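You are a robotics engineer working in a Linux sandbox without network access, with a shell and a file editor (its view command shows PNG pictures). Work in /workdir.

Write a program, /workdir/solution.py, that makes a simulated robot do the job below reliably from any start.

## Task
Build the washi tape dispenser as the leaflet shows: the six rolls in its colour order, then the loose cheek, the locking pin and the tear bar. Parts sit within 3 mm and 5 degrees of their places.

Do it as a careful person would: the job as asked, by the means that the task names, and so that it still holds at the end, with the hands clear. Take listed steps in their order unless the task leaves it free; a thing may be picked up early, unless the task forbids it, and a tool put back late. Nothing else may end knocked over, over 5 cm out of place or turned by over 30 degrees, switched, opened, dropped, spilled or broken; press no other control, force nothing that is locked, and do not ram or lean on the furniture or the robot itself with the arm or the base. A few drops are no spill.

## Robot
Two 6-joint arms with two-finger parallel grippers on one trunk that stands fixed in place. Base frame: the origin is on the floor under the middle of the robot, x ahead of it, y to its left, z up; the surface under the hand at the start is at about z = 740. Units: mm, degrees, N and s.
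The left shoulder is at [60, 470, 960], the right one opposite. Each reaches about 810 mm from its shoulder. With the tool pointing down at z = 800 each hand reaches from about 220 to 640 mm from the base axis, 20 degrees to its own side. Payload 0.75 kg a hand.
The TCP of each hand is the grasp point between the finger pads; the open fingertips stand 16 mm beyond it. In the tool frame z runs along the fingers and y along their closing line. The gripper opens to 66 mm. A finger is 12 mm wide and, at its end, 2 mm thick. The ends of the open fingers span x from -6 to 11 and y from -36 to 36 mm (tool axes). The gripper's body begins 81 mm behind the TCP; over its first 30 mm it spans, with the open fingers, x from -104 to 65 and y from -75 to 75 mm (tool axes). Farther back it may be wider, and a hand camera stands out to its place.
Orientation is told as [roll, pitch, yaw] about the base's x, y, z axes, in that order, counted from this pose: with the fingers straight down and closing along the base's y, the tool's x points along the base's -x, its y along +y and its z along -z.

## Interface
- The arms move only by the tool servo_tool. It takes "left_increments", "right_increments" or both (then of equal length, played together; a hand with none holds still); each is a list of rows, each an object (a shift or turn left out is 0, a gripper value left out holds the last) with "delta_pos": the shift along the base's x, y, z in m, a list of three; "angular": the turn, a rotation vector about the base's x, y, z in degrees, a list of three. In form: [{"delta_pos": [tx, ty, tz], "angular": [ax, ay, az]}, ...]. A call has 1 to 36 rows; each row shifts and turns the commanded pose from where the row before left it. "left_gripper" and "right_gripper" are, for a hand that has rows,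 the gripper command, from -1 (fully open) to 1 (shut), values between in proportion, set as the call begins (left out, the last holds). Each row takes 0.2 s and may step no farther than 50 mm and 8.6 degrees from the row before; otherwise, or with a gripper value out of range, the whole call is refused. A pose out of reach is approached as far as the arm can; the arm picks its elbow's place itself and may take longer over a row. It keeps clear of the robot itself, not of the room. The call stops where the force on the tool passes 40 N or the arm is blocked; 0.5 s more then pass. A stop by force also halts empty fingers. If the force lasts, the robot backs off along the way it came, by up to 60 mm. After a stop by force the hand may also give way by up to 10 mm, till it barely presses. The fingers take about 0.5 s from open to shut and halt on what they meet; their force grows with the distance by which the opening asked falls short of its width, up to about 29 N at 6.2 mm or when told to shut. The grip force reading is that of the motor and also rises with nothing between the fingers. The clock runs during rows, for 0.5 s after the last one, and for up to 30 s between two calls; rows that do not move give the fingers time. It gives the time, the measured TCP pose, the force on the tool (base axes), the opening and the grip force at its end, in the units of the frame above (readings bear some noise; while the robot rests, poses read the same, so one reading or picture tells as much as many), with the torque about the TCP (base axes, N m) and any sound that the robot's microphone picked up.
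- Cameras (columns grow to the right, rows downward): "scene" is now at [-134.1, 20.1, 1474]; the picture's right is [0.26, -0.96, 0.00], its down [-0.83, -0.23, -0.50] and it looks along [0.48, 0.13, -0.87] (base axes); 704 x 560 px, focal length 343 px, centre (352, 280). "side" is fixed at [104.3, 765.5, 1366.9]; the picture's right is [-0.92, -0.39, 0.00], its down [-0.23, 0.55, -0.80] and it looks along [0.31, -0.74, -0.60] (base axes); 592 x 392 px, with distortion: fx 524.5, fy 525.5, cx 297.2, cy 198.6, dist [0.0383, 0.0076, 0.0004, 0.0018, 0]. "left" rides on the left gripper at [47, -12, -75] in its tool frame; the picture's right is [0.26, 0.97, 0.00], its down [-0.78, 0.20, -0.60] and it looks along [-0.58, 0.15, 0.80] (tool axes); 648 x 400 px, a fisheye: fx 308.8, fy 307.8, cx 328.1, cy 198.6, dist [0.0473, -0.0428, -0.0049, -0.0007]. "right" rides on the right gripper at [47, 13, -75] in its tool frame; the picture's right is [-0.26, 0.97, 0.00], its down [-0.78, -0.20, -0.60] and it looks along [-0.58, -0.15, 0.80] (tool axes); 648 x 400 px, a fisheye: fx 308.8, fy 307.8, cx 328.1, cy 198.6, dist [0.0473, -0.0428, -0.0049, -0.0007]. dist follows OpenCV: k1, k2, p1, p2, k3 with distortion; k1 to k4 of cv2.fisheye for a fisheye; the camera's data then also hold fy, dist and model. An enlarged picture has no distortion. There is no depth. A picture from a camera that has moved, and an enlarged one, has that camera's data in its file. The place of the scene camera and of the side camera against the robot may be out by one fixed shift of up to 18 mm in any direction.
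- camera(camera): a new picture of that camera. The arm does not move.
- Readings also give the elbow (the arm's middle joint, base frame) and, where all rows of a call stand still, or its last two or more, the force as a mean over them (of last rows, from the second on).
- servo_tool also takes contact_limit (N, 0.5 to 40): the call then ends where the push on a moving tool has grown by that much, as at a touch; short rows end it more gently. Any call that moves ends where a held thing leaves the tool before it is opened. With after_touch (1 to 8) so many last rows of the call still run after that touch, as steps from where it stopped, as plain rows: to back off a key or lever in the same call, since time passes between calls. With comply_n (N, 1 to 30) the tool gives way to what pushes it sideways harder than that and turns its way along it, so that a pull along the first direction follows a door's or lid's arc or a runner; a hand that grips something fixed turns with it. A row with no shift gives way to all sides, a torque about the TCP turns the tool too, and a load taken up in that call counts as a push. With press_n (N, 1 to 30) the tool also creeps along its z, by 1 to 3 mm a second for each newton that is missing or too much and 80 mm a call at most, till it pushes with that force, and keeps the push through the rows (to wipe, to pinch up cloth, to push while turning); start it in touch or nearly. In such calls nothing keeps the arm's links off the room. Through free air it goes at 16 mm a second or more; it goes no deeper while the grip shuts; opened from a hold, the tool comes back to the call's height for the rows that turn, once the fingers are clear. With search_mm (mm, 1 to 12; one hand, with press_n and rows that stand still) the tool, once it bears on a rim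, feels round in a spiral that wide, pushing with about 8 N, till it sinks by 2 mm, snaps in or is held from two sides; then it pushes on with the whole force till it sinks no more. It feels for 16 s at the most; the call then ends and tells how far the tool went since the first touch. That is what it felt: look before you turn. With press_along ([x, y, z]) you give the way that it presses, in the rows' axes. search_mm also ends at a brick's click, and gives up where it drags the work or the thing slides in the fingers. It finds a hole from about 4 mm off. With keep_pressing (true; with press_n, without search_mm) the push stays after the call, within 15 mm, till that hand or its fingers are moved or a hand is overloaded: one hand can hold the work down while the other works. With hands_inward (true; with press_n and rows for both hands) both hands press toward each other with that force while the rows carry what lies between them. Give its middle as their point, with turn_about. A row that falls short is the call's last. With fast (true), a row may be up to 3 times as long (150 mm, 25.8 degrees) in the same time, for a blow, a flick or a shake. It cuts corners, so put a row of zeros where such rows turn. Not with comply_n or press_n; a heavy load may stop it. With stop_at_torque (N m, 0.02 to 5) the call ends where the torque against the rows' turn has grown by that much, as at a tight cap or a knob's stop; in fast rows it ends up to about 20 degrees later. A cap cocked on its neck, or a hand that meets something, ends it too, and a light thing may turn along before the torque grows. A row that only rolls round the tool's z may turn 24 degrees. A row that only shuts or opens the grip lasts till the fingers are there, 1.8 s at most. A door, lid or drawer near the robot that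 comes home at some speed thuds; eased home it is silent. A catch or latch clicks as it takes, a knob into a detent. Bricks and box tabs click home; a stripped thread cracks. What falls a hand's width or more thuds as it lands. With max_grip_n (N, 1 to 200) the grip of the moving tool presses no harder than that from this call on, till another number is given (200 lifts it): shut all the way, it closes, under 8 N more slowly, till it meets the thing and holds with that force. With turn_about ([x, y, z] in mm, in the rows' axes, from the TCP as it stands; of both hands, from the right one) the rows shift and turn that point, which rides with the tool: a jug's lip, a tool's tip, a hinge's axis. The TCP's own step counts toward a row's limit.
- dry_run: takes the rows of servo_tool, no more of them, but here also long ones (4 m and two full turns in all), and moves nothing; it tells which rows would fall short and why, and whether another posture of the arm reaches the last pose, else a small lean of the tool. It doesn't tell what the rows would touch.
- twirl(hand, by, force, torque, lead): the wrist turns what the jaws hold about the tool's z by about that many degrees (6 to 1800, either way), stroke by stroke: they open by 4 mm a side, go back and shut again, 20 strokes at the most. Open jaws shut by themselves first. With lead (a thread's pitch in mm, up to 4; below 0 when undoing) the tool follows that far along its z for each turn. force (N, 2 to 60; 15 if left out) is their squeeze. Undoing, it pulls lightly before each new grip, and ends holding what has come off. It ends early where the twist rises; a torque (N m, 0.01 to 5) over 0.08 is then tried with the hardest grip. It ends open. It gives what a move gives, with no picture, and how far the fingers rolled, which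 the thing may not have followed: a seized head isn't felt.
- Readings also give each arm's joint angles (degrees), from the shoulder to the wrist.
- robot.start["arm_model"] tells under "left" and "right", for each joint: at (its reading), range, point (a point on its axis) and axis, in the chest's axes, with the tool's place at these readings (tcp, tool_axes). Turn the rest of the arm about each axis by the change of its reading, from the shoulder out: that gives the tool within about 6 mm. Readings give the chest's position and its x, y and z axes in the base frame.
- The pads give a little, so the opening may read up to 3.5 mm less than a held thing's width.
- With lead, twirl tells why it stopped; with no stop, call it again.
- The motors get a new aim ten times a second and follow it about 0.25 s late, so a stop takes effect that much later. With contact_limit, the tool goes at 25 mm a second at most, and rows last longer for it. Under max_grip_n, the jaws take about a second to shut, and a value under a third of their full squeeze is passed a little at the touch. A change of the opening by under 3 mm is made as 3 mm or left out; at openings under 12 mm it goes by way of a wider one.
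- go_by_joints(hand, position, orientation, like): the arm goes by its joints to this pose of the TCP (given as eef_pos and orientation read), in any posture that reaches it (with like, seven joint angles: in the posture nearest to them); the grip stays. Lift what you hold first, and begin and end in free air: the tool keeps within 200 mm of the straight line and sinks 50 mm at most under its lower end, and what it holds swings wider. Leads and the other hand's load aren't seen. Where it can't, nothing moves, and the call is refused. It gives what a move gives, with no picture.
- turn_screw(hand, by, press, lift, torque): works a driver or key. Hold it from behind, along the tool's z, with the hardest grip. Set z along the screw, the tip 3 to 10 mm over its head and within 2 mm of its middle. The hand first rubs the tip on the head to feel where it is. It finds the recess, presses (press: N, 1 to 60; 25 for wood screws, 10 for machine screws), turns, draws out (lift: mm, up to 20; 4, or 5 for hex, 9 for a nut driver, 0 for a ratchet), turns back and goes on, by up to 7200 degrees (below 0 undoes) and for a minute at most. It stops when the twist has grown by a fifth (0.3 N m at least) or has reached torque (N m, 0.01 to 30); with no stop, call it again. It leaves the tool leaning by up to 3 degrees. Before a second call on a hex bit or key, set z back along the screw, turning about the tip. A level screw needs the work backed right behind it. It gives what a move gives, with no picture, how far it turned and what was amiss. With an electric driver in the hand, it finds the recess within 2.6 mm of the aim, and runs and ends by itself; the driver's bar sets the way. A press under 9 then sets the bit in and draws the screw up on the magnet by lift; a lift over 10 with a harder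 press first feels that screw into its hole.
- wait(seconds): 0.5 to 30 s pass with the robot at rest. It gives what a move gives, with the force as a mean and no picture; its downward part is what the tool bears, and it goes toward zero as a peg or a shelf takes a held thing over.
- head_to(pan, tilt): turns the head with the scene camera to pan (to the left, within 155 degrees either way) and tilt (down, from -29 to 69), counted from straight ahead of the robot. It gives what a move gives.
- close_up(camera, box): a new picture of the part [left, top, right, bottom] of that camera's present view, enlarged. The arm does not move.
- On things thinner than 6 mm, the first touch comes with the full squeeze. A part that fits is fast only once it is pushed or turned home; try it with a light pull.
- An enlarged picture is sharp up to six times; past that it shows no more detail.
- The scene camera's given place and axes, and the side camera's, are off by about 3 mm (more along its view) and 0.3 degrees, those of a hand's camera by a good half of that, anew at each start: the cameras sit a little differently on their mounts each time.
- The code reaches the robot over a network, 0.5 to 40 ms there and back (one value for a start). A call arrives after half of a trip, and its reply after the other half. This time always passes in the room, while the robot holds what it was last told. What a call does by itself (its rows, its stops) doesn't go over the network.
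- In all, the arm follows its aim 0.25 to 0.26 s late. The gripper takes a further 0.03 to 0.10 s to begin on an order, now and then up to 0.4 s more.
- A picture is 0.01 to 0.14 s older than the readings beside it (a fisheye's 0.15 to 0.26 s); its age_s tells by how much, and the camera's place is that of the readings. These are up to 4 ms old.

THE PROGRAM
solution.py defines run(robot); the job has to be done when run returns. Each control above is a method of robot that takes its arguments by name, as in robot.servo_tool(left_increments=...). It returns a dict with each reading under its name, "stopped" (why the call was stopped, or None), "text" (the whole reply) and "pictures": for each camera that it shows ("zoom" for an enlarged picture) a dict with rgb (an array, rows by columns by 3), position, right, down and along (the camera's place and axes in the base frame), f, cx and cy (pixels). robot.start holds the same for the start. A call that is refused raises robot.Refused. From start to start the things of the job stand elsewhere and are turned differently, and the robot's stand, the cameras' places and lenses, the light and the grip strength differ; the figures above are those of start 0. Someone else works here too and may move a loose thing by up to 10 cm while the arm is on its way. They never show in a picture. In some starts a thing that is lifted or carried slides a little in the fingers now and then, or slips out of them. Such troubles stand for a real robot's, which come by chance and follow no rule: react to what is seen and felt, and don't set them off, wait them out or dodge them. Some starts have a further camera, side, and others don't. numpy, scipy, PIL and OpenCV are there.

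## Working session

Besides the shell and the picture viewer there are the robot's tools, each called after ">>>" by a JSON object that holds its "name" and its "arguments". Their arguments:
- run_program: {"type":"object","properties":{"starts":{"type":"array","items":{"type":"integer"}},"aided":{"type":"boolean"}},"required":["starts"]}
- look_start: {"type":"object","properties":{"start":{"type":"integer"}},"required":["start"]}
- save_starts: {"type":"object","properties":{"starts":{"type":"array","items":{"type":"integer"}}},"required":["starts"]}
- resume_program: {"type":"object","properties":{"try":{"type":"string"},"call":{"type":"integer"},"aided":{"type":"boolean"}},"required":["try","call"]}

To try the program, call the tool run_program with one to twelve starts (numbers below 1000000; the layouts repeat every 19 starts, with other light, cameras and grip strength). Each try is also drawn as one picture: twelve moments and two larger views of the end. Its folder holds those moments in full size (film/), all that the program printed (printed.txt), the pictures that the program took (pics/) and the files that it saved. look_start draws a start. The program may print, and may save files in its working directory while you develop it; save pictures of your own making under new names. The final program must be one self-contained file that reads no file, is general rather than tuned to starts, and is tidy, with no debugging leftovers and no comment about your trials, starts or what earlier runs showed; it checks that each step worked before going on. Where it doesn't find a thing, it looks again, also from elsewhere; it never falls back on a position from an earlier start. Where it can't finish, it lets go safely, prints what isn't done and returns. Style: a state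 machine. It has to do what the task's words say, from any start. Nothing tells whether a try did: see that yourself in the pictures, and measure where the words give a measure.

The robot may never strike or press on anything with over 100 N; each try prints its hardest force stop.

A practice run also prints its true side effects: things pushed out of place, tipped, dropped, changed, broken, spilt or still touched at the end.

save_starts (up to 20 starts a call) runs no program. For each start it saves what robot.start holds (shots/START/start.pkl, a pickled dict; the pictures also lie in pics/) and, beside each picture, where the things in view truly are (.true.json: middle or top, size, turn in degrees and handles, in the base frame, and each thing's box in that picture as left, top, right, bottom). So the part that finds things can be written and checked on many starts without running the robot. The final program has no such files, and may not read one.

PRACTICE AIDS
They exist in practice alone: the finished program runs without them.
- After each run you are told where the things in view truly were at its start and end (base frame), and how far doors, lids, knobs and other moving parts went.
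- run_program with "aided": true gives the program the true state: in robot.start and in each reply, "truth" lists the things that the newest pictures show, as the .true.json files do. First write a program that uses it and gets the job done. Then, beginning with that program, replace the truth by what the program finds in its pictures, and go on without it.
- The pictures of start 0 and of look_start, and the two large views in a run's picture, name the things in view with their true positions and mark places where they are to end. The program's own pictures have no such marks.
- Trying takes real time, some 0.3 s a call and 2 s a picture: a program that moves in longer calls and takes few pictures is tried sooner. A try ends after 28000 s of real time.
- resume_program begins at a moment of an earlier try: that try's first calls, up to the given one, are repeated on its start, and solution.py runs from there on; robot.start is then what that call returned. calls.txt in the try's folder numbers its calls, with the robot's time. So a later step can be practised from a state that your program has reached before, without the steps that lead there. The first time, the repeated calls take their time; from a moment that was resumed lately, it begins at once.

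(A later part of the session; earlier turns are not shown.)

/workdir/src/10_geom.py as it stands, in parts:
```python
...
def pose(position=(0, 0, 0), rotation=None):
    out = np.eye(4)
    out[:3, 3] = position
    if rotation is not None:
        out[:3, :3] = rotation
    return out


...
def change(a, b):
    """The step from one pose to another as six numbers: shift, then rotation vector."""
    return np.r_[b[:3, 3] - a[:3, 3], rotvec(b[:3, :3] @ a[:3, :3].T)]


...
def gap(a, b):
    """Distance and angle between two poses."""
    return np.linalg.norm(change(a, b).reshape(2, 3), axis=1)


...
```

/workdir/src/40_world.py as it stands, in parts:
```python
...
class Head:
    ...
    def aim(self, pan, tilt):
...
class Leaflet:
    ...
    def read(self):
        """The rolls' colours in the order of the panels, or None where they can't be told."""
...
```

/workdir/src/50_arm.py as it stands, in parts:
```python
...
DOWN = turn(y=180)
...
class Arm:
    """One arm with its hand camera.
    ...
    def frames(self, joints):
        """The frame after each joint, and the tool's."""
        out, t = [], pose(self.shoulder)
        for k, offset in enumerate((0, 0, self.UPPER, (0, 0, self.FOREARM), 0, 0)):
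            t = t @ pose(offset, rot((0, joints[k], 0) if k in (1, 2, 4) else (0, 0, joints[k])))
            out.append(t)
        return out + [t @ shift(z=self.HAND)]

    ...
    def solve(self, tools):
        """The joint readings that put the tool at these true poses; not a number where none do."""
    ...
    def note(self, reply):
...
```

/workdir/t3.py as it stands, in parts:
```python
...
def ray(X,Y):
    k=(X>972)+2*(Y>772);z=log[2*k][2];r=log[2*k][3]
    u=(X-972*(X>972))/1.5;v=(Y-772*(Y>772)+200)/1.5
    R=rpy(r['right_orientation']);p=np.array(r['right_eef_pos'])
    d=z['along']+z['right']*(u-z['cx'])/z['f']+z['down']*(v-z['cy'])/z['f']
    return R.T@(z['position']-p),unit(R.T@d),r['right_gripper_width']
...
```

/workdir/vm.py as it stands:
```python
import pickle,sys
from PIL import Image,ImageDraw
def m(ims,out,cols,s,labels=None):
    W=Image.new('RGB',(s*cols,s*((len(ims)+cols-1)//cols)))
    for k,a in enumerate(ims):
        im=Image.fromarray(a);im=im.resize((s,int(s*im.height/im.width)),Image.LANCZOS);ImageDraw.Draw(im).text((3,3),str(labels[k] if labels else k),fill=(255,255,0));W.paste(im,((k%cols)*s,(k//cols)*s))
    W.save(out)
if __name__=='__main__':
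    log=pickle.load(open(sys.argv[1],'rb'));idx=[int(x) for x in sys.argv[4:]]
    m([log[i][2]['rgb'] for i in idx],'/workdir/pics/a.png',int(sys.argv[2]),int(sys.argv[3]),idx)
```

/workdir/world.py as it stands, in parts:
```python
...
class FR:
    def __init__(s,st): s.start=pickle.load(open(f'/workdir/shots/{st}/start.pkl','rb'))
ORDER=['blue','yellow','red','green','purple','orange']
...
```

```bash
cd /workdir && cat src/60_plan.py; cat ov.py; cat exp.py; cat load.py
```

```text
# ---------------------------------------------------------------- grasps and ways

@dataclass
class Stage:
    """A pose that a carried part passes, and how far it may be off across and along its way."""
    where: np.ndarray
    across: float = 3.0
    along: float = 3.0


@dataclass
class Handling:
    """How a sort of part is taken.

    grasps: (cost, tool pose in the part's frame). flips and spins: turns that leave it alike; a flip
    swaps its ends. openings: before, in and after the grip. lift: what frees it from its seat.
    keys: the points that must line up as it goes in. stands: how it stands on the table, if it can.
    """
    grasps: list
    flips: list
    spins: list
    openings: tuple
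    lift: float
    keys: list
    stands: np.ndarray = None


def grasps_at(point, axis, leans, yaws, depth, cost=0.0):
    """Grasps that lean about the closing line, with the fingertips so far beyond the point."""
    return [(cost + extra, pose(point) @ turn(**{axis: lean}) @ turn(z=yaw) @ DOWN @ shift(-1.5, 0, depth - 15.5))
            for lean in leans for yaw, extra in yaws]


ROLL = Handling([g for ahead, cost in ((3, 0), (5.5, 0.5)) for g in
                 grasps_at((ahead, 0, 0), 'y', range(-40, 41, 10), ((180, 0), (0, 0.4)), 10, cost)]
                + grasps_at((3, 0, 0), 'y', (50, 58), ((180, 1), (0, 1)), 5),
                [shift(), turn(z=180)], [turn(x=a) for a in range(0, 360, 8)], (62, 43, 54), 12,
                [(-7.5, 0, 0), (7.5, 0, 0)], shift(z=22.2))
CHEEK = Handling(grasps_at((0, -39, -3), 'x', range(-56, 57, 8), ((-90, 0), (90, 1.5)), 11)
                 + grasps_at((0, 19, 14), 'x', range(-56, 57, 8), ((90, 0.5), (-90, 1.5)), 11),
                 [shift()], [shift()], (50, 15.5, 28), 8, [(-8, 9, 9), (-8, -9, -9), (8, 0, 0), (0, -30, -44)],
                 shift(z=44))
PIN = Handling(grasps_at((0, 0, 84), 'y', (-56, -40, -28, -14, 0, 14, 28, 40, 56), ((0, 0),), 5),
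               [shift()], [turn(z=a) for a in range(0, 360, 10)], (44, 14, 30), 30, [(0, 0, 0), (0, 0, 40)])
BAR = Handling([g for x in (-20, 0, 20) for g in grasps_at((x, 0, 26), 'y', range(-40, 41, 10), ((0, 0),), 8, abs(x) / 50)],
               [shift(), turn(z=180)], [shift()], (40, 3.6, 14), 14, [(-60, 0, 6), (60, 0, 6), (0, 0, 26)])
STAND = Handling([g for a in range(-30, 31, 15) for g in
                  ((cost, AXLE @ turn(x=a) @ grasp) for cost, grasp in
                   grasps_at((-3, 0, 0), 'y', range(-30, 41, 10), ((180, 0), (0, 0.2)), 10))],
                 [shift()], [shift()], (56, 26.7, 56), 0, [(0, 0, 0)])


def roll_route(x):
    """Over the tenon and along the axle, to this place on it."""
    stages = [Stage(AXLE @ shift(88, 0, 42)), Stage(AXLE @ shift(84), 1.8), Stage(AXLE @ shift(47), 1.3)]
    if x < 15:
        stages.append(Stage(AXLE @ shift(x + 10, 0, -0.4), 1.4))
    return stages + [Stage(AXLE @ shift(x, 0, -0.8), 1.5, 0.8)]


# Rolls that follow push the earlier ones inward rather than outward, so the last ones are set a little short.
ROLL_LEADS = (0, -0.2, 0, 0.3, 0.8, 1.3)
CHEEK_ROUTE = [Stage(AXLE @ shift(104, 0, 18)), Stage(AXLE @ shift(83, 0, 0.7), 1.0), Stage(AXLE @ shift(68, 0, 0.3), 1.5),
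               Stage(AXLE @ shift(50, 0, 0.3), 1.5), Stage(AXLE @ shift(42, 0, 0.3), 2.0, 1.8)]
PIN_ROUTE = [Stage(PIN_PLACE @ shift(14, 0, 78)), Stage(PIN_PLACE @ shift(1.5, 0, 64), 1.5),
             Stage(PIN_PLACE @ shift(0.3, 0, 57), 0.9, 1.5), Stage(PIN_PLACE @ shift(z=44), 1.8),
             Stage(PIN_PLACE @ shift(z=22), 2.5), Stage(PIN_PLACE @ shift(z=1.5), 3.0, 2.0)]
BAR_ROUTE = [Stage(BAR_PLACE @ shift(0, -8, 46)), Stage(BAR_PLACE @ shift(z=23), 1.4), Stage(BAR_PLACE @ shift(z=15), 1.0, 1.5),
             Stage(BAR_PLACE @ shift(z=6), 1.8), Stage(BAR_PLACE @ shift(z=0.5), 2.0, 1.5)]


def route_from(where, route):
    """What is left of a route for a part that is some way in already."""
    left = [stage for stage in route[1:-1] if gap(stage.where, route[-1].where)[0] < gap(where, route[-1].where)[0] - 4]
    return [Stage(pose(where[:3, 3]))] + left + route[-1:]


class Part(Thing):
    """A thing that the hands take, with its place on the stand and the route there."""

    def __init__(self, name, kind, handling, place=None, route=None):
        super().__init__(name, kind)
        self.handling, self.place, self.route = handling, place, route


@dataclass(eq=False)
class Hold:
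    arm: Arm
    cost: float
    grasp: np.ndarray


@dataclass
class Plan:
    """How a part is held, the turn of its frame that goes with it, and its route in the anchor's frame."""
    cost: float
    hold: Hold = None
    relabel: np.ndarray = None
    route: list = None
    anchor: Node = None


class Planner:
    """Chooses grasps and ways that the arms reach and that touch nothing."""

    LOOK = (70, 30)
    EASE = np.array([10, 8, 25, 15, 12, 20])

    def __init__(self, arms, known, on_table):
        self.arms, self.known, self.on_table = arms, known, on_table
        self.table = Node('table', shift())

    def obstacles(self, part):
        return [thing for thing in self.known() if thing is not part]

    def cheapest(self, arm, tools, openings, things):
        """Of several sequences of tool poses, the one with the least lean, strain and crowding."""
        joints = arm.solve(tools)
        spare, lean = arm.spare(joints), np.degrees(np.arccos(np.clip(-tools[..., 2, 2], -1, 1)))
        costs = ((lean / 30) ** 2 + 4 * (np.maximum(1 - spare / self.EASE, 0) ** 2).sum(-1)).max(1)
        costs[(spare.min((1, 2)) < 0) | (lean.max(1) > 62) | (np.ptp(joints, axis=1).max(1) > 90)] = np.inf
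        best = 14.0, None
        for k in np.argsort(costs):
            total = costs[k]
            if total >= best[0]:
                break
            for position, opening in zip(joints[k], openings):
                room = arm.room(position, opening, things)
                total = max(total, np.inf if room < 0 else costs[k] + 2 * max(1 - room / 4, 0) ** 2)
                if total >= best[0]:
                    break
            else:
                best = total, k
        return best

    def taking(self, part, where, holds):
        """For each hold that works on the part lying there: its cost, and the turn of the part's frame for it."""
        handling, things, out = part.handling, self.obstacles(part), {}
        turns = np.array([flip @ spin for flip in handling.flips for spin in handling.spins])
        backs = np.array([shift(z=-back) for back in (0, *self.LOOK)])
        for hold in holds:
            cost, k = self.cheapest(hold.arm, (where @ turns @ hold.grasp)[:, None] @ backs, [handling.openings[0]] * 3, things)
            if k is not None:
                out[hold] = cost, turns[k]
        return out

    def putting(self, part, route, anchor, holds):
        """For each hold that works along the route: its cost, and the route with the part turned to suit."""
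        handling, things, out = part.handling, self.obstacles(part), {}
        turns = np.array(handling.spins if len(handling.spins) > 1 else handling.flips)
        stages, (_, shut, loose) = anchor.pose @ np.array([stage.where for stage in route[::-1]]), handling.openings
        for hold in holds:
            tools = stages @ (turns @ hold.grasp)[:, None]
            tools = np.concatenate([tools[:, :1], tools[:, :1] @ shift(z=-45), tools], axis=1)
            cost, k = self.cheapest(hold.arm, tools, [loose] * 2 + [shut] * len(route), things)
            if k is not None:
                out[hold] = cost, [replace(stage, where=stage.where @ turns[k]) for stage in route]
        return out

    @staticmethod
    def joined(takes, puts, anchor):
        plans = [Plan(hold.cost + takes[hold][0] + puts[hold][0], hold, takes[hold][1], puts[hold][1], anchor)
                 for hold in takes if hold in puts]
        return min(plans, key=lambda plan: plan.cost, default=Plan(np.inf))

    def holds(self, part):
        return [Hold(arm, cost, grasp) for arm in self.arms for cost, grasp in part.handling.grasps]

    def transfer(self, part, where, route, anchor):
        """The best plan to take the part from there along the route."""
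        takes = self.taking(part, where, self.holds(part))
        return self.joined(takes, self.putting(part, route, anchor, takes), anchor)

    def free_spots(self, part):
        """Bare places on the table to set a part down: some that both arms reach, some near each arm."""
        spots = np.array([(x, y, TABLE + 15) for x in range(260, 601, 20) for y in range(-360, 361, 20)], float)
        room = np.min([thing.distance(spots) for thing in self.obstacles(part)], axis=0) - part.radius
        ring = np.insert(circle(part.radius + 35, 8), 2, -15, axis=1)
        bare = (room > 12) & self.on_table(spots[:, None] + ring).all(1)
        spots, crowding = spots[bare], 2 * np.maximum(50 - room[bare], 0)
        far = np.array([np.linalg.norm(spots[:, :2] - arm.shoulder[:2], axis=1) for arm in self.arms])
        out = []
        for score in (far.max(0), far.max(0), *(np.abs(far - 450) + 0.3 * far[::-1])):
            taken = [np.linalg.norm(spots - spot, axis=1) < 50 for spot in out]
            if len(spots):
                out.append(spots[np.argmin(score + crowding + 1000 * np.any(taken, axis=0))])
        return [shift(x, y, TABLE) for x, y, _ in out]

    def plan(self, part, stand):
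        """The best next move for a part: to its place, or to a halt where a better grasp can be taken."""
        if part.parent is stand:
            return self.transfer(part, part.pose, route_from(part.local, part.route), stand)
        holds = self.holds(part)
        takes, puts = self.taking(part, part.pose, holds), self.putting(part, part.route, stand, holds)
        best = self.joined(takes, puts, stand)
        if part.handling is ROLL and best.cost > 3:
            x = min(part.place[0, 3] + 28, 29)
            first = self.joined(takes, self.putting(part, roll_route(x), stand, takes), stand)
            there = AXLE @ shift(x, 0, -1.7)
            cost = 2 + first.cost + self.transfer(part, stand.pose @ there, route_from(there, part.route), stand).cost
            best = replace(first, cost=cost) if cost < best.cost else best
        if part.handling.stands is not None and best.cost > 6:
            easy = lambda found: sorted(found, key=lambda hold: hold.cost + found[hold][0])[:12]
            for spot, yaw in itertools.product(self.free_spots(part), range(0, int(part.kind.period), 30)):
                there = spot @ turn(z=yaw) @ part.handling.stands
                cost = 5 + self.joined(self.taking(part, there, easy(puts)), puts, stand).cost
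                if cost < best.cost:
                    route = [Stage(shift(z=z) @ there, 9, 9) for z in (30, -2)]
                    first = self.joined(takes, self.putting(part, route, self.table, easy(takes)), self.table)
                    best = replace(first, cost=cost + first.cost) if cost + first.cost < best.cost else best
        return best

    def handy_spot(self, stand):
        """Where to draw the stand, unturned, so that both arms reach the end of its axle with ease."""
        things = self.obstacles(stand)
        outline = np.vstack([stand.cloud[::3], apply(AXLE @ shift(88), box_points((0, 0, -5), (10, 40, 36), 0, 15))])
        corners = np.insert(oblong(100, 62), 2, 0, axis=1)

        def room(where):
            return min(thing.distance(apply(where, outline)).min() for thing in things)

        def crowding(where):
            return np.interp(room(where), (0, 22, 45), (70, 12, 0))

        def reach(where):
            far = [np.linalg.norm(apply(where, point)[:2] - arm.shoulder[:2])
                   for arm in self.arms for point in ((88, 7, 0), (30, -32, 0))]
            return max(far) + 0.2 * np.mean(far) + 0.12 * gap(stand.pose, where)[0]

        start = min(room(stand.pose) - 2, 14)
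        best = reach(stand.pose) + crowding(stand.pose) - 25, None
        spots = [pose((x, y, TABLE), stand.pose[:3, :3]) for x in range(300, 541, 15) for y in range(-120, 121, 15)]
        for where in sorted(spots, key=reach):
            if reach(where) > best[0]:
                break
            way = [changed(stand.pose, change(stand.pose, where) * share) for share in np.linspace(0.1, 1, 10)]
            cost = reach(where) + crowding(where)
            if cost < best[0] and self.on_table(apply(where, corners)).all() and all(room(step) > start for step in way):
                best = cost, where
        return best[1]

    def path(self, arm, goal):
        """Joint readings that lead to a tool pose, as low as is safely clear of everything."""
        ends, things = np.array([arm.tool.pose, goal]), self.obstacles(arm.held)
        inward = np.array([unit((arm.shoulder - end[:3, 3]) * (1, 1, 0)) for end in ends])

        def room(joints):
            least = arm.room(joints, arm.opening, things)
            if arm.held:
                least = min(least, clearance(apply(arm.tool_at(joints) @ arm.grip.local @ arm.held.local, arm.held.cloud), 0.0, things))
            return least

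        first, last = arm.joints, arm.solve(goal)
        if arm.spare(last).min() < -2:
            raise Trouble(f'the {arm.name} arm cannot reach there')
        rooms = np.array([room(first), room(last)])
        for rise, pull in sorted(itertools.product(range(0, 331, 30), (0, 50, 130)), key=lambda pair: pair[0] + 2 * pair[1]):
            vias = ends.copy()
            vias[:, 2, 3] = np.maximum(ends[:, 2, 3], ends[:, 2, 3].min() + rise)
            vias[:, :3, 3] += pull * inward
            corners = np.vstack([first, arm.solve(vias), last])
            if arm.spare(corners[1:3]).min() < -2:
                continue
            path = [first]
            for a, b in zip(corners, corners[1:]):
                count = int(np.ceil(np.linalg.norm((b - a) / (2.2, 2.2, 3, 5, 4, 6)) - 0.01))
                path += [a + (b - a) * k / count for k in range(1, count + 1)]
            away = lambda joints: np.linalg.norm(ends[:, :3, 3] - arm.tool_at(joints)[:3, 3], axis=1)
            if all(room(joints) > min(20, *(rooms - 1.5 + 0.25 * away(joints))) for joints in path):
                return path[1:] or [last]
        raise Trouble(f'the {arm.name} arm has no free way')


import sys,glob,numpy as np
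from PIL import Image
from vm import m
d=glob.glob(f'/workdir/runs/{sys.argv[1]}*')[0];cols,s=int(sys.argv[2]),int(sys.argv[3]);ns=sys.argv[4:]
m([np.array(Image.open(glob.glob(f'{d}/o{int(n):03d}_*')[0])) for n in ns],'/workdir/pics/a.png',cols,s,ns)
def run(robot):
    np.set_printoptions(linewidth=200, suppress=True, precision=2)
    a=Arm(robot,'right');a.aim[:3,:3]=DOWN[:3,:3]
    def call(cs,still=1):
        rows=[]
        for c in cs:
            B=a.frames(c)[-1];s=change(a.aim,B);a.aim=B;rows.append(s)
        rows+=[np.zeros(6)]*still
        r=robot.servo_tool(right_increments=[{'delta_pos':list(s[:3]/1000),'angular':list(s[3:])} for s in rows]);a.note(r)
    c=a.solve(a.aim);g=np.array([40,28,70,0,80,40.])
    call([c+(g-c)*k/20 for k in range(1,21)]);c=g
    for name,step,pat in(('0.02',.02,[1]),('0.1',.1,[1]),('0.4',.4,[1]),('0.4 split',.4,[.95,1]),('0.4 x4',.4,[.25,.5,.75,1]),('0.1 detour',.1,[-15,.9,1])):
        d=np.array([1,1,-1,1,1,1.])
        call([g-d*2,g-d*3,g-d*1.5,g-d*.5,g]);c=g;out=[]
        for k in range(14):
            call([c+d*step*p for p in pat]);c=c+d*step;out.append(np.r_[c-a.joints,change(a.frames(a.joints)[-1],a.frames(c)[-1])])
        out=np.array(out)[2:];t=np.arange(len(out));res=out-np.outer(t,np.polyfit(t,out,1)[0]);print(name,'mean',out.mean(0)[:6],'sd',res.std(0))
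    for g in([40,-22,120,0,82,40.],[40,5,105,0,70,40.],[40,28,70,0,80,40.],[40,45,50,0,85,40.],[40,45,50,0,85,-140.],[40,50,45,0,55,-50.]):
        g=np.array(g);n=int(np.abs(g-c).sum()/6)+3
        for i in range(0,n,30): call([c+(g-c)*k/n for k in range(i+1,min(i+30,n)+1)])
        c=g;o=[]
        for s in(1,-1)*3:
            call([g-d*s*1.5,g-d*s*3,g-d*s*1.5,g-d*s*.5,g-d*s*.05,g]);o.append(g-a.joints)
        o=np.array(o);print(g,'centre',o.mean(0),'play',(o[::2]-o[1::2]).mean(0)/2*d)
import glob,pickle,time,sys
for f in sorted(glob.glob('/workdir/src/[1-8]*.py')): exec(compile(open(f).read(),f,'exec'))
from PIL import Image
from vm import m as montage
np.set_printoptions(linewidth=200,suppress=True,precision=2)
def overlay(v,things,wanted=None,s=1):
    im=cv2.resize(v.rgb,None,fx=s,fy=s,interpolation=cv2.INTER_CUBIC)
    for c in v.contours(things,wanted or things):
        for p,pl in zip(v.project(apply(c.thing.pose,c.model)),c.plain): cv2.circle(im,tuple(np.round(((p+.5)*s-.5)*8).astype(int).tolist()),7,(0,255,255) if pl else(255,0,255),-1,cv2.LINE_AA,3)
    return im
```

```bash
cd /workdir && cat > exp.py <<'EOF'
def run(robot):
    np.set_printoptions(linewidth=200, suppress=True, precision=2)
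    a=Arm(robot,'right');a.aim[:3,:3]=DOWN[:3,:3]
    def call(cs,still=1):
        rows=[]
        for c in cs:
            B=a.frames(c)[-1];s=change(a.aim,B);n=int(max(gap(a.aim,B)/(45,8)))+1;a.aim=B;rows+=[s/n]*n
        rows+=[np.zeros(6)]*still
        for i in range(0,len(rows),36):
            r=robot.servo_tool(right_increments=[{'delta_pos':list(s[:3]/1000),'angular':list(s[3:])} for s in rows[i:i+36]]);a.note(r)
            if r['stopped']: print(r['stopped'])
    c=a.solve(a.aim);g=np.array([40,28,70,0,80,40.])
    call([c+(g-c)*k/20 for k in range(1,21)]);c=g
    d=np.array([1,1,-1,1,1,1.])
    for name,step,pat in(('0.02',.02,[1]),('0.4',.4,[1]),('0.4 x4',.4,[.25,.5,.75,1]),('0.1 detour',.1,[-15,.9,1])):
        call([g-d*2,g-d*3,g-d*1.5,g-d*.5,g]);c=g;out=[]
        for k in range(12):
            call([c+d*step*p for p in pat]);c=c+d*step;out.append(np.r_[c-a.joints,change(a.frames(a.joints)[-1],a.frames(c)[-1])])
        out=np.array(out)[2:];t=np.arange(len(out));res=out-np.outer(t,np.polyfit(t,out,1)[0]);print(name,'mean',out.mean(0)[:6],'sd',res.std(0))
    for g in([40,-22,120,0,82,40.],[40,5,105,0,70,40.],[40,15,105,0,60,40.],[40,28,70,0,80,40.],[40,40,55,0,85,40.],[40,40,55,0,85,-140.],[40,48,45,0,55,-50.],[40,25,80,40,70,-50.],[40,25,80,-40,70,-50.],[40,25,70,0,115,40.]):
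        g=np.array(g);n=int(np.abs(g-c).sum()/6)+3
        call([c+(g-c)*k/n for k in range(1,n+1)])
        c=g;o=[]
        for s in(1,-1)*3:
            call([g-d*s*1.5,g-d*s*3,g-d*s*1.5,g-d*s*.5,g-d*s*.05,g]);o.append(g-a.joints)
        o=np.array(o);print(g,'centre',o.mean(0),'play',(o[::2]-o[1::2]).mean(0)/2*d, 'z', a.frames(g)[-1][2,3].round())
EOF
python3 - <<'EOF'
exec(open('/workdir/load.py').read())
import pickle
class R: start=pickle.load(open('/workdir/shots/0/start.pkl','rb'))
a=Arm(R,'right')
for g in([40,-22,120,0,82,40.],[40,5,105,0,70,40.],[40,15,105,0,60,40.],[40,28,70,0,80,40.],[40,40,55,0,85,40.],[40,40,55,0,85,-140.],[40,48,45,0,55,-50.],[40,25,80,40,70,-50.],[40,25,80,-40,70,-50.],[40,25,70,0,115,40.]):
    print(g,a.frames(np.array(g))[-1][:3,3])
EOF
```

```text
[40, -22, 120, 0, 82, 40.0] [ 243.78 -315.79 1019.01]
[40, 5, 105, 0, 70, 40.0] [ 341.43 -233.85  951.36]
[40, 15, 105, 0, 60, 40.0] [ 362.57 -216.12  884.67]
[40, 28, 70, 0, 80, 40.0] [ 441.08 -150.23  955.6 ]
[40, 40, 55, 0, 85, 40.0] [ 471.61 -124.62  925.69]
[40, 40, 55, 0, 85, -140.0] [ 471.61 -124.62  925.69]
[40, 48, 45, 0, 55, -50.0] [571.87 -40.49 931.43]
[40, 25, 80, 40, 70, -50.0] [364.95 -56.65 972.55]
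[40, 25, 80, -40, 70, -50.0] [ 520.02 -241.46  972.55]
[40, 25, 70, 0, 115, 40.0] [ 350.92 -225.89 1007.63]
```

```bash
cd /workdir && cat src/[1-6]*.py exp.py > solution.py
```

```text
(no output)
```

>>> {"name": "run_program", "arguments": {"starts": [0,1]}}

```text
start 0: the program ran to its end; ended at 232 s after 123 calls; force stops 0; side effects: none; picture: runs/015_start0/film.png
truly, at the start (base frame, mm): dispenser stand middle [383.0, -12.0, 782.0], turned 162.0 degrees; washi roll middle [288.0, -195.0, 767.0], turned -67.0 degrees; washi roll middle [380.0, 260.0, 767.0], turned -74.0 degrees; washi roll middle [350.0, 366.0, 767.0], turned -74.0 degrees; washi roll middle [309.0, -246.0, 767.0], turned -67.0 degrees; washi roll middle [365.0, 313.0, 767.0], turned -74.0 degrees; washi roll middle [267.0, -144.0, 767.0], turned -67.0 degrees; loose cheek middle [549.0, -203.0, 776.0], turned -105.0 degrees; locking pin middle [532.0, 168.0, 790.0], turned -76.0 degrees; tear bar middle [507.0, 263.0, 776.0], turned -76.0 degrees; roll rest middle [288.0, -195.0, 745.0], turned -67.0 degrees; roll rest middle [365.0, 313.0, 745.0], turned -74.0 degrees; parts block middle [513.0, 241.0, 753.0], turned -76.0 degrees; leaflet middle [729.0, 47.0, 873.0], turned -83.0 degrees
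truly, at the end (base frame, mm): dispenser stand middle [383.0, -12.0, 782.0], turned 162.0 degrees; washi roll middle [288.0, -195.0, 767.0], turned -67.0 degrees; washi roll middle [380.0, 260.0, 767.0], turned -74.0 degrees; washi roll middle [350.0, 366.0, 767.0], turned -74.0 degrees; washi roll middle [309.0, -246.0, 767.0], turned -67.0 degrees; washi roll middle [365.0, 313.0, 767.0], turned -74.0 degrees; washi roll middle [267.0, -144.0, 767.0], turned -67.0 degrees; loose cheek middle [549.0, -203.0, 776.0], turned -105.0 degrees; locking pin middle [532.0, 168.0, 790.0], turned -76.0 degrees; tear bar middle [507.0, 263.0, 776.0], turned -76.0 degrees; roll rest middle [288.0, -195.0, 745.0], turned -67.0 degrees; roll rest middle [365.0, 313.0, 745.0], turned -74.0 degrees; parts block middle [513.0, 241.0, 753.0], turned -76.0 degrees; leaflet middle [729.0, 47.0, 873.0], turned -83.0 degrees
0.02 mean [ 0.15  0.32 -0.24  0.1  -0.37  0.29] sd [0.01 0.04 0.01 0.03 0.05 0.03 0.22 0.13 0.3  0.03 0.08 0.03]
0.4 mean [ 0.13  0.21 -0.1   0.21 -0.53  0.13] sd [0.06 0.08 0.11 0.1  0.08 0.14 0.39 0.53 0.35 0.11 0.08 0.14]
0.4 x4 mean [ 0.07  0.28 -0.07  0.3  -0.54  0.17] sd [0.04 0.06 0.07 0.13 0.08 0.13 0.51 0.39 0.19 0.07 0.13 0.12]
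0.1 detour mean [ 0.04  0.2   0.22  0.35 -0.76  0.09] sd [0.04 0.1  0.18 0.07 0.13 0.14 0.5  0.33 0.44 0.07 0.11 0.13]
[ 40. -22. 120.   0.  82.  40.] centre [-0.17 -0.04  1.04  0.27 -1.22 -0.11] play [0.21 0.69 0.53 0.15 0.24 0.24] z 1019.0
[ 40.   5. 105.   0.  70.  40.] centre [-0.14 -0.15  0.47  0.29 -1.01 -0.07] play [0.12 0.88 0.45 0.11 0.19 0.18] z 951.0
[ 40.  15. 105.   0.  60.  40.] centre [ 0.03  0.08  0.01  0.13 -0.76 -0.02] play [0.1  0.99 0.48 0.2  0.29 0.19] z 885.0
[40. 28. 70.  0. 80. 40.] centre [-0.09 -0.8   0.49  0.26 -0.76 -0.1 ] play [0.04 1.22 0.72 0.25 0.4  0.21] z 956.0
[40. 40. 55.  0. 85. 40.] centre [-0.09 -0.99  0.54  0.25 -0.71 -0.01] play [0.1  1.16 0.44 0.16 0.19 0.12] z 926.0
[  40.   40.   55.    0.   85. -140.] centre [ 0.11 -2.27  2.9  -0.25 -3.21  0.06] play [0.08 1.09 0.54 0.21 0.26 0.17] z 926.0
[ 40.  48.  45.   0.  55. -50.] centre [ 0.28 -1.69  1.47 -0.97 -1.79  0.7 ] play [0.11 1.21 0.44 0.15 0.13 0.05] z 931.0
[ 40.  25.  80.  40.  70. -50.] centre [ 0.22 -0.91  0.58 -0.14 -0.98 -0.53] play [0.15 1.06 0.37 0.18 0.14 0.15] z 973.0
[ 40.  25.  80. -40.  70. -50.] centre [ 0.22 -0.99  1.33 -1.43 -1.27  1.71] play [0.15 1.07 0.43 0.06 0.16 0.11] z 973.0
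[ 40.  25.  70.   0. 115.  40.] centre [-0.08 -0.89  1.32  0.16 -1.26 -0.14] play [0.14 1.11 0.56 0.08 0.3  0.09] z 1008.0

start 1: the program ran to its end; ended at 229 s after 123 calls; force stops 0; side effects: none; picture: runs/015_start1/film.png
truly, at the start (base frame, mm): dispenser stand middle [354.0, 107.0, 782.0], turned -93.0 degrees; washi roll middle [290.0, -133.0, 767.0], turned -116.0 degrees; washi roll middle [301.0, 322.0, 767.0], turned -62.0 degrees; washi roll middle [249.0, 419.0, 767.0], turned -62.0 degrees; washi roll middle [266.0, -183.0, 767.0], turned -116.0 degrees; washi roll middle [275.0, 370.0, 767.0], turned -62.0 degrees; washi roll middle [314.0, -84.0, 767.0], turned -116.0 degrees; loose cheek middle [472.0, -116.0, 776.0], turned -80.0 degrees; locking pin middle [384.0, 258.0, 790.0], turned -117.0 degrees; tear bar middle [428.0, 345.0, 776.0], turned -117.0 degrees; roll rest middle [290.0, -133.0, 745.0], turned -116.0 degrees; parts block middle [418.0, 325.0, 753.0], turned -117.0 degrees; roll rest middle [275.0, 370.0, 745.0], turned -62.0 degrees; leaflet middle [659.0, 94.0, 873.0], turned -89.0 degrees
truly, at the end (base frame, mm): dispenser stand middle [354.0, 107.0, 782.0], turned -93.0 degrees; washi roll middle [290.0, -133.0, 767.0], turned -116.0 degrees; washi roll middle [301.0, 322.0, 767.0], turned -62.0 degrees; washi roll middle [249.0, 419.0, 767.0], turned -62.0 degrees; washi roll middle [266.0, -183.0, 767.0], turned -116.0 degrees; washi roll middle [275.0, 370.0, 767.0], turned -62.0 degrees; washi roll middle [314.0, -84.0, 767.0], turned -116.0 degrees; loose cheek middle [472.0, -116.0, 776.0], turned -80.0 degrees; locking pin middle [384.0, 258.0, 790.0], turned -117.0 degrees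; tear bar middle [428.0, 345.0, 776.0], turned -117.0 degrees; roll rest middle [290.0, -133.0, 745.0], turned -116.0 degrees; parts block middle [418.0, 325.0, 753.0], turned -117.0 degrees; roll rest middle [275.0, 370.0, 745.0], turned -62.0 degrees; leaflet middle [659.0, 94.0, 873.0], turned -89.0 degrees
0.02 mean [ 0.11  0.17  0.29  0.24 -0.6   0.35] sd [0.03 0.11 0.15 0.09 0.15 0.07 0.18 0.26 0.19 0.01 0.14 0.09]
0.4 mean [ 0.18  0.24  0.03  0.14 -0.58  0.2 ] sd [0.1  0.08 0.09 0.14 0.11 0.22 0.42 0.64 0.33 0.1  0.14 0.17]
0.4 x4 mean [ 0.11  0.19  0.37  0.31 -0.79  0.09] sd [0.05 0.1  0.15 0.1  0.16 0.17 0.23 0.49 0.52 0.1  0.13 0.15]
0.1 detour mean [ 0.09  0.2   0.34  0.26 -0.71  0.21] sd [0.05 0.06 0.15 0.07 0.14 0.17 0.23 0.41 0.46 0.06 0.08 0.12]
[ 40. -22. 120.   0.  82.  40.] centre [-0.19 -0.05  1.37  0.13 -1.55 -0.21] play [0.15 0.67 0.53 0.23 0.31 0.18] z 1019.0
[ 40.   5. 105.   0.  70.  40.] centre [-0.06 -0.12  0.69  0.11 -1.16 -0.06] play [0.17 0.85 0.46 0.11 0.23 0.11] z 951.0
[ 40.  15. 105.   0.  60.  40.] centre [-0.07  0.13  0.26  0.18 -1.02 -0.09] play [0.12 0.99 0.52 0.26 0.27 0.13] z 885.0
[40. 28. 70.  0. 80. 40.] centre [-0.04 -0.89  0.88  0.13 -1.01 -0.12] play [0.17 1.1  0.5  0.15 0.24 0.18] z 956.0
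[40. 40. 55.  0. 85. 40.] centre [-0.07 -1.01  0.78  0.17 -0.88  0.01] play [0.13 1.21 0.63 0.23 0.34 0.1 ] z 926.0
[  40.   40.   55.    0.   85. -140.] centre [ 0.08 -2.79  4.02 -0.24 -4.01  0.02] play [0.16 1.06 0.5  0.14 0.31 0.18] z 926.0
[ 40.  48.  45.   0.  55. -50.] centre [ 0.3  -1.68  1.9  -1.11 -2.16  0.67] play [0.17 1.13 0.61 0.15 0.38 0.22] z 931.0
[ 40.  25.  80.  40.  70. -50.] centre [ 0.22 -1.03  1.03 -0.18 -1.33 -0.85] play [0.15 1.1  0.48 0.25 0.3  0.23] z 973.0
[ 40.  25.  80. -40.  70. -50.] centre [ 0.26 -0.95  1.48 -1.49 -1.42  1.87] play [0.16 1.02 0.46 0.18 0.3  0.13] z 973.0
[ 40.  25.  70.   0. 115.  40.] centre [-0.11 -0.77  1.44  0.12 -1.38 -0.17] play [0.18 1.01 0.48 0.1  0.27 0.13] z 1008.0
```

```bash
cd /workdir && cat > e2.py <<'EOF'
exec(open('/workdir/load.py').read())
import re
for st in (0,1):
    class R: start=pickle.load(open(f'/workdir/shots/{st}/start.pkl','rb'))
    a=Arm(R,'right');print('start',a.joints,R.start['right_orientation'],R.start['right_eef_pos'],change(a.frames(a.joints)[-1],pose(a.frames(a.joints)[-1][:3,3],DOWN[:3,:3])))
    for l in open(f'/workdir/runs/015_start{st}/printed.txt'):
        if 'centre' in l:
            g,c,p=[np.array(x.split(),float) for x in re.findall(r'\[([^\]]*)\]',l)]
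            T=a.frames(g)[-1];d=change(T,a.frames(g-c)[-1])
            print(g,'q-c base',d,'rot in tool',T[:3,:3].T@d[3:])
EOF
python3 e2.py
```

```text
start [51.53 14.65 79.27 -0.11 86.82 51.52] [-0.6, 0.3, 0.0] [327.9, -133.4, 1015.0] [ 0.    0.    0.    0.64 -0.37 -0.02]
[ 40. -22. 120.   0.  82.  40.] q-c base [ 0.24 -0.09  5.23 -0.35 -0.    0.09] rot in tool [ 0.35 -0.   -0.09]
[ 40.   5. 105.   0.  70.  40.] q-c base [-0.78 -0.73  1.37 -0.65  0.35  0.17] rot in tool [ 0.65  0.35 -0.17]
[ 40.  15. 105.   0.  60.  40.] q-c base [-1.52 -2.06  0.61 -0.52  0.44  0.01] rot in tool [ 0.52  0.44 -0.01]
[40. 28. 70.  0. 80. 40.] q-c base [-0.44 -0.52 -4.42 -0.88  0.65  0.03] rot in tool [ 0.88  0.66 -0.03]
[40. 40. 55.  0. 85. 40.] q-c base [-0.74 -0.65 -6.45 -0.94  0.73  0.1 ] rot in tool [ 0.94  0.73 -0.1 ]
[  40.   40.   55.    0.   85. -140.] q-c base [-0.91 -0.97 -6.1  -1.46  2.14 -0.06] rot in tool [-1.46 -2.14  0.06]
[ 40.  48.  45.   0.  55. -50.] q-c base [ -0.92  -1.33 -12.55  -0.82   1.93   0.28] rot in tool [-1.97  0.77  0.09]
[ 40.  25.  80.  40.  70. -50.] q-c base [ 0.34 -0.8  -4.44 -0.61  1.31 -0.06] rot in tool [-0.88  0.66  0.95]
[ 40.  25.  80. -40.  70. -50.] q-c base [-0.45  0.66 -4.19 -0.34  1.88 -0.01] rot in tool [-1.69 -0.27 -0.86]
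[ 40.  25.  70.   0. 115.  40.] q-c base [ 1.13  0.99  0.87 -0.71  0.49 -0.03] rot in tool [0.68 0.52 0.14]
start [53.94 26.47 69.54 -0.12 84.75 53.92] [-0.7, 0.3, 0.0] [344.6, -80.1, 970.9] [ 0.    0.    0.    0.69 -0.35 -0.03]
[ 40. -22. 120.   0.  82.  40.] q-c base [ 0.04  0.49  6.91 -0.25  0.09 -0.01] rot in tool [0.25 0.09 0.01]
[ 40.   5. 105.   0.  70.  40.] q-c base [-0.35 -0.26  2.64 -0.46  0.38  0.04] rot in tool [ 0.46  0.38 -0.04]
[ 40.  15. 105.   0.  60.  40.] q-c base [-1.34 -1.21  2.09 -0.53  0.38  0.07] rot in tool [ 0.53  0.38 -0.07]
[40. 28. 70.  0. 80. 40.] q-c base [ 0.14 -0.02 -3.18 -0.75  0.7  -0.06] rot in tool [0.75 0.7  0.06]
[40. 40. 55.  0. 85. 40.] q-c base [-0.53 -0.36 -5.39 -0.84  0.74  0.09] rot in tool [ 0.84  0.74 -0.09]
[  40.   40.   55.    0.   85. -140.] q-c base [-0.17 -0.03 -5.18 -1.6   2.29 -0.07] rot in tool [-1.6  -2.29  0.07]
[ 40.  48.  45.   0.  55. -50.] q-c base [ -0.8   -0.99 -10.08  -0.65   1.97   0.24] rot in tool [-1.98  0.65  0.2 ]
[ 40.  25.  80.  40.  70. -50.] q-c base [ 0.64 -0.08 -2.92 -0.59  1.5  -0.1 ] rot in tool [-1.02  0.64  1.08]
[ 40.  25.  80. -40.  70. -50.] q-c base [-0.27  0.42 -3.14 -0.34  1.91 -0.03] rot in tool [-1.72 -0.27 -0.86]
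[ 40.  25.  70.   0. 115.  40.] q-c base [ 0.88  1.21  2.3  -0.61  0.41 -0.03] rot in tool [0.58 0.44 0.13]
```

```bash
cd /workdir && ls runs/012_start0 | head -20; ls runs/012_start0/pics | head -30; df -h /workdir | tail -1; du -sh runs; head -c 600 runs/012_start0/calls.txt; cat runs/012_start0/pics/$(ls runs/012_start0/pics | grep json | tail -1)| head -c 800; grep -n "look\|plan" runs/012_start0/dev.txt | head -40
```

```text
calls.txt
dev.txt
film
film.png
moves.pkl
o001_all.jpg
o002_scene.jpg
o003_right.jpg
o004_right.jpg
o005_all.jpg
o006_scene.jpg
o007_right.jpg
o008_right.jpg
o009_right.jpg
o010_right.jpg
o011_right.jpg
o012_right.jpg
o013_right.jpg
o014_right.jpg
o015_right.jpg
000_left.json
000_left.png
000_right.json
000_right.png
000_scene.json
000_scene.png
000_side.json
000_side.png
006_scene.json
006_scene.png
007_zoom.json
007_zoom.png
008_zoom.json
008_zoom.png
009_zoom.json
009_zoom.png
010_zoom.json
010_zoom.png
011_zoom.json
011_zoom.png
012_zoom.json
012_zoom.png
013_zoom.json
013_zoom.png
015_zoom.json
015_zoom.png
016_zoom.json
016_zoom.png
017_zoom.json
017_zoom.png
/dev/vda        252G  2.2G   79G   3% /
596M	runs
1 6.7 s servo_tool
2 14.1 s servo_tool
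3 15.3 s head_to
4 15.3 s camera
5 15.7 s close_up
6 17.2 s close_up
7 17.6 s close_up
8 17.9 s close_up
9 19.4 s close_up
10 20.1 s close_up
11 21.0 s close_up
12 22.9 s close_up
13 23.6 s close_up
14 25.3 s close_up
15 25.5 s close_up
16 25.8 s close_up
17 26.1 s close_up
18 34.6 s servo_tool
19 37.7 s servo_tool
20 37.7 s close_up
21 39.9 s servo_tool
22 41.0 s servo_tool
23 42.1 s servo_tool
24 43.3 s servo_tool
25 43.3 s close_up
26 44.7 s servo_tool
27 45.8 s servo_tool
28 47.1 s servo_tool
29 48.2 s servo_tool
30 49.4 s servo_tool
31 50.5 s servo_t{"position": [-120.9, -0.1, 1485.2], "right": [-0.0011, -1.0, 0.0], "down": [-0.7883, 0.0009, -0.6153], "along": [0.6153, -0.0007, -0.7883], "f": 2048.0, "cx": 328.1, "cy": 193.5, "age_s": 0.033}9:  37.7 look 3 c20  | stand 0.97/1516 [ 1.8 -1.9 -0.5  2.1 -0.3 -0.5]  w 56.0
10:  43.3 look 4 c25  | stand 0.97/1668 [ 0.5  0.6  1.4  0.2 -0.2  0. ]  w 56.0
20:  74.3 plan right 1.1 stand [-51.8   7.   55.2] lean 10 10 cpu 0.8
23:  88.4 look 7 c58  | blue roll 0.87/517 [-3.7 -1.5 -1.   0.2  0.4 -0.4]  w 62.0
24:  94.1 look 8 c63  | blue roll 0.86/537 [ 0.5  0.4 -0.4  0.   0.  -0. ]  w 62.0
27: 113.3 look 9 c80  | blue roll 0.93/762 [ 0.5 -1.4 -0.5  0.3  0.   0.4]  w 42.8
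30: 120.8 look 10 c82  | blue roll 0.78/658 [ 0.  -0.4 -0.1  0.1  0.   0.1] | stand 0.98/1319 [-2.8 -1.6 -2.2 -0.7  0.6 -0.3] at [88.1  7.2 93. ] w 42.8
33: 125.5 look 11 c87  | blue roll 0.83/695 [ 0.2 -0.1  0.2  0.  -0.2 -0. ] | stand 0.98/1364 [-0.5  0.1 -0.4 -0.   0.  -0. ] at [90.3  5.5 88.1] w 42.8
35: 137.3 look 12 c98  | blue roll 0.91/757 [-0.1  0.2 -0.1 -0.   0.   0. ] | stand 0.96/1290 [ 0.4 -0.1 -0.3 -0.1  0.1 -0.1] at [83.8  7.3 56.2] w 42.8
37: 142.1 look 13 c103  | blue roll 0.87/578 [ 0.2  0.1 -0.2 -0.   0.1 -0.1] | stand 0.96/1324 [-0.2 -0.  -0.3 -0.   0.  -0. ] at [81.4  9.1 54.4] w 42.8
39: 153.9 look 14 c114  | blue roll 0.85/493 [ 0.6 -0.1 -1.2  0.1 -0.8  0.1] | stand 0.96/1459 [-0.7 -0.3 -0.2 -0.1  0.1 -0.1] at [47.8  7.8 57.3] w 42.8
41: 155.4 look 15 c116  | blue roll 0.82/473 [-0.1  0.3 -0.  -0.  -0.2 -0.1] | stand 0.96/1484 [ 0.1  0.4 -0.1  0.  -0.1 -0. ] at [46.9  6.6 55.4] w 42.8
43: 182.1 look 16 c140  | blue roll 0.82/349 [-0.5 -0.1  1.2  0.   0.7  0. ] | stand 0.92/2016 [-0.  -1.4  0.6  0.1  0.5  0.1] at [-41.7   8.5  55.3] w 42.8
45: 186.1 look 17 c144  | blue roll 0.87/380 [ 0.   0.1 -0.2 -0.  -0.1 -0.2] | stand 0.91/1837 [ 0.   0.1  0.1 -0.2  0.   0. ] at [-41.7   6.5  57.1] w 42.8
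47: 189.9 look 18 c148  | blue roll 0.81/355 [-0.1 -0.2  0.1  0.1 -0.1 -0. ] | stand 0.92/2008 [-0.1 -0.3  0.1 -0.1  0.1  0. ] at [-41.7   6.6  54.4] w 42.8
49: 196.0 look 19 c154  | blue roll 0.88/148 [-0.1 -0.  -0.  -0.   0.   0.1] | stand 0.91/1767 [-0.2 -0.1  0.2 -0.1 -0.   0. ] at [-51.1   5.4  56. ] w 42.8
51: 199.8 look 20 c158  | blue roll 0.89/149 [ 0.2  0.   0.1 -0.   0.1  0. ] | stand 0.92/1814 [-0.2  0.2 -0.2  0.1  0.  -0. ] at [-51.    6.9  54.8] w 42.8
58: 219.1 plan left 0.9 stand [-36.3   7.   55.2] lean 10 13 cpu 1.4
61: 230.0 look 22 c171  | yellow roll 0.42/287 [-1.  -6.7  0.  -2.  -1.6  0.7]  w 62.0
70: 246.5 plan left 0.9 stand [-36.3   7.   55.2] lean 10 13 cpu 1.5
73: 262.5 look 25 c192  | yellow roll 0.45/305 [-1.3 -8.1 -0.2 -1.9 -0.9  0.8]  w 62.0
82: 281.1 plan left 0.9 stand [-36.3   7.   55.2] lean 10 13 cpu 1.4
85: 297.0 look 28 c215  | yellow roll 0.45/307 [-2.4 -8.  -0.3 -1.8 -0.9  0.7]  w 62.0
94: 316.8 plan left 1.0 stand [-36.3   7.   55.2] lean 9 13 cpu 1.6
97: 333.8 look 31 c239  | yellow roll 0.31/193 [-0.3 -7.7 -0.6 -1.9  0.2  1.3]  w 62.0
106: 352.4 plan left 1.0 stand [-36.3   7.   55.2] lean 10 13 cpu 1.4
109: 368.2 look 34 c262  | yellow roll 0.33/213 [-2.6 -7.6 -0.6 -1.6 -0.4  0.7]  w 62.0
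118: 386.8 plan left 1.1 stand [-36.3   7.   55.2] lean 11 13 cpu 1.4
121: 399.5 look 37 c284  | yellow roll 0.37/236 [-2.  -7.9  0.6  0.2 -3.2  0.9]  w 62.0
130: 418.0 plan left 1.1 stand [-36.3   7.   55.2] lean 11 13 cpu 1.2
133: 429.5 look 40 c308  | yellow roll 0.33/220 [-2.1 -7.5  0.9 -0.1 -2.8  0.9]  w 62.0
142: 444.4 plan left 1.1 stand [-36.3   7.   55.2] lean 11 13 cpu 1.3
145: 455.9 look 43 c329  | yellow roll 0.38/243 [-2.4 -7.7  0.7 -0.  -2.9  0.9]  w 62.0
154: 472.2 plan left 1.2 stand [-36.3   7.   55.2] lean 11 13 cpu 1.3
157: 484.0 look 46 c351  | yellow roll 0.35/238 [-2.7 -7.5  1.1 -0.1 -2.8  0.9]  w 62.0
166: 497.9 plan right 1.1 stand [-51.8   7.   55.2] lean 9 10 cpu 1.0
169: 514.5 look 49 c371  | blue roll 0.87/318 [-7.1 -0.1 -0.8 -0.2  1.1 -0.2]  w 61.8
170: 519.9 look 50 c376  | blue roll 0.84/221 [-0.9  0.4 -0.3 -0.1  0.1  0. ]  w 61.8
```

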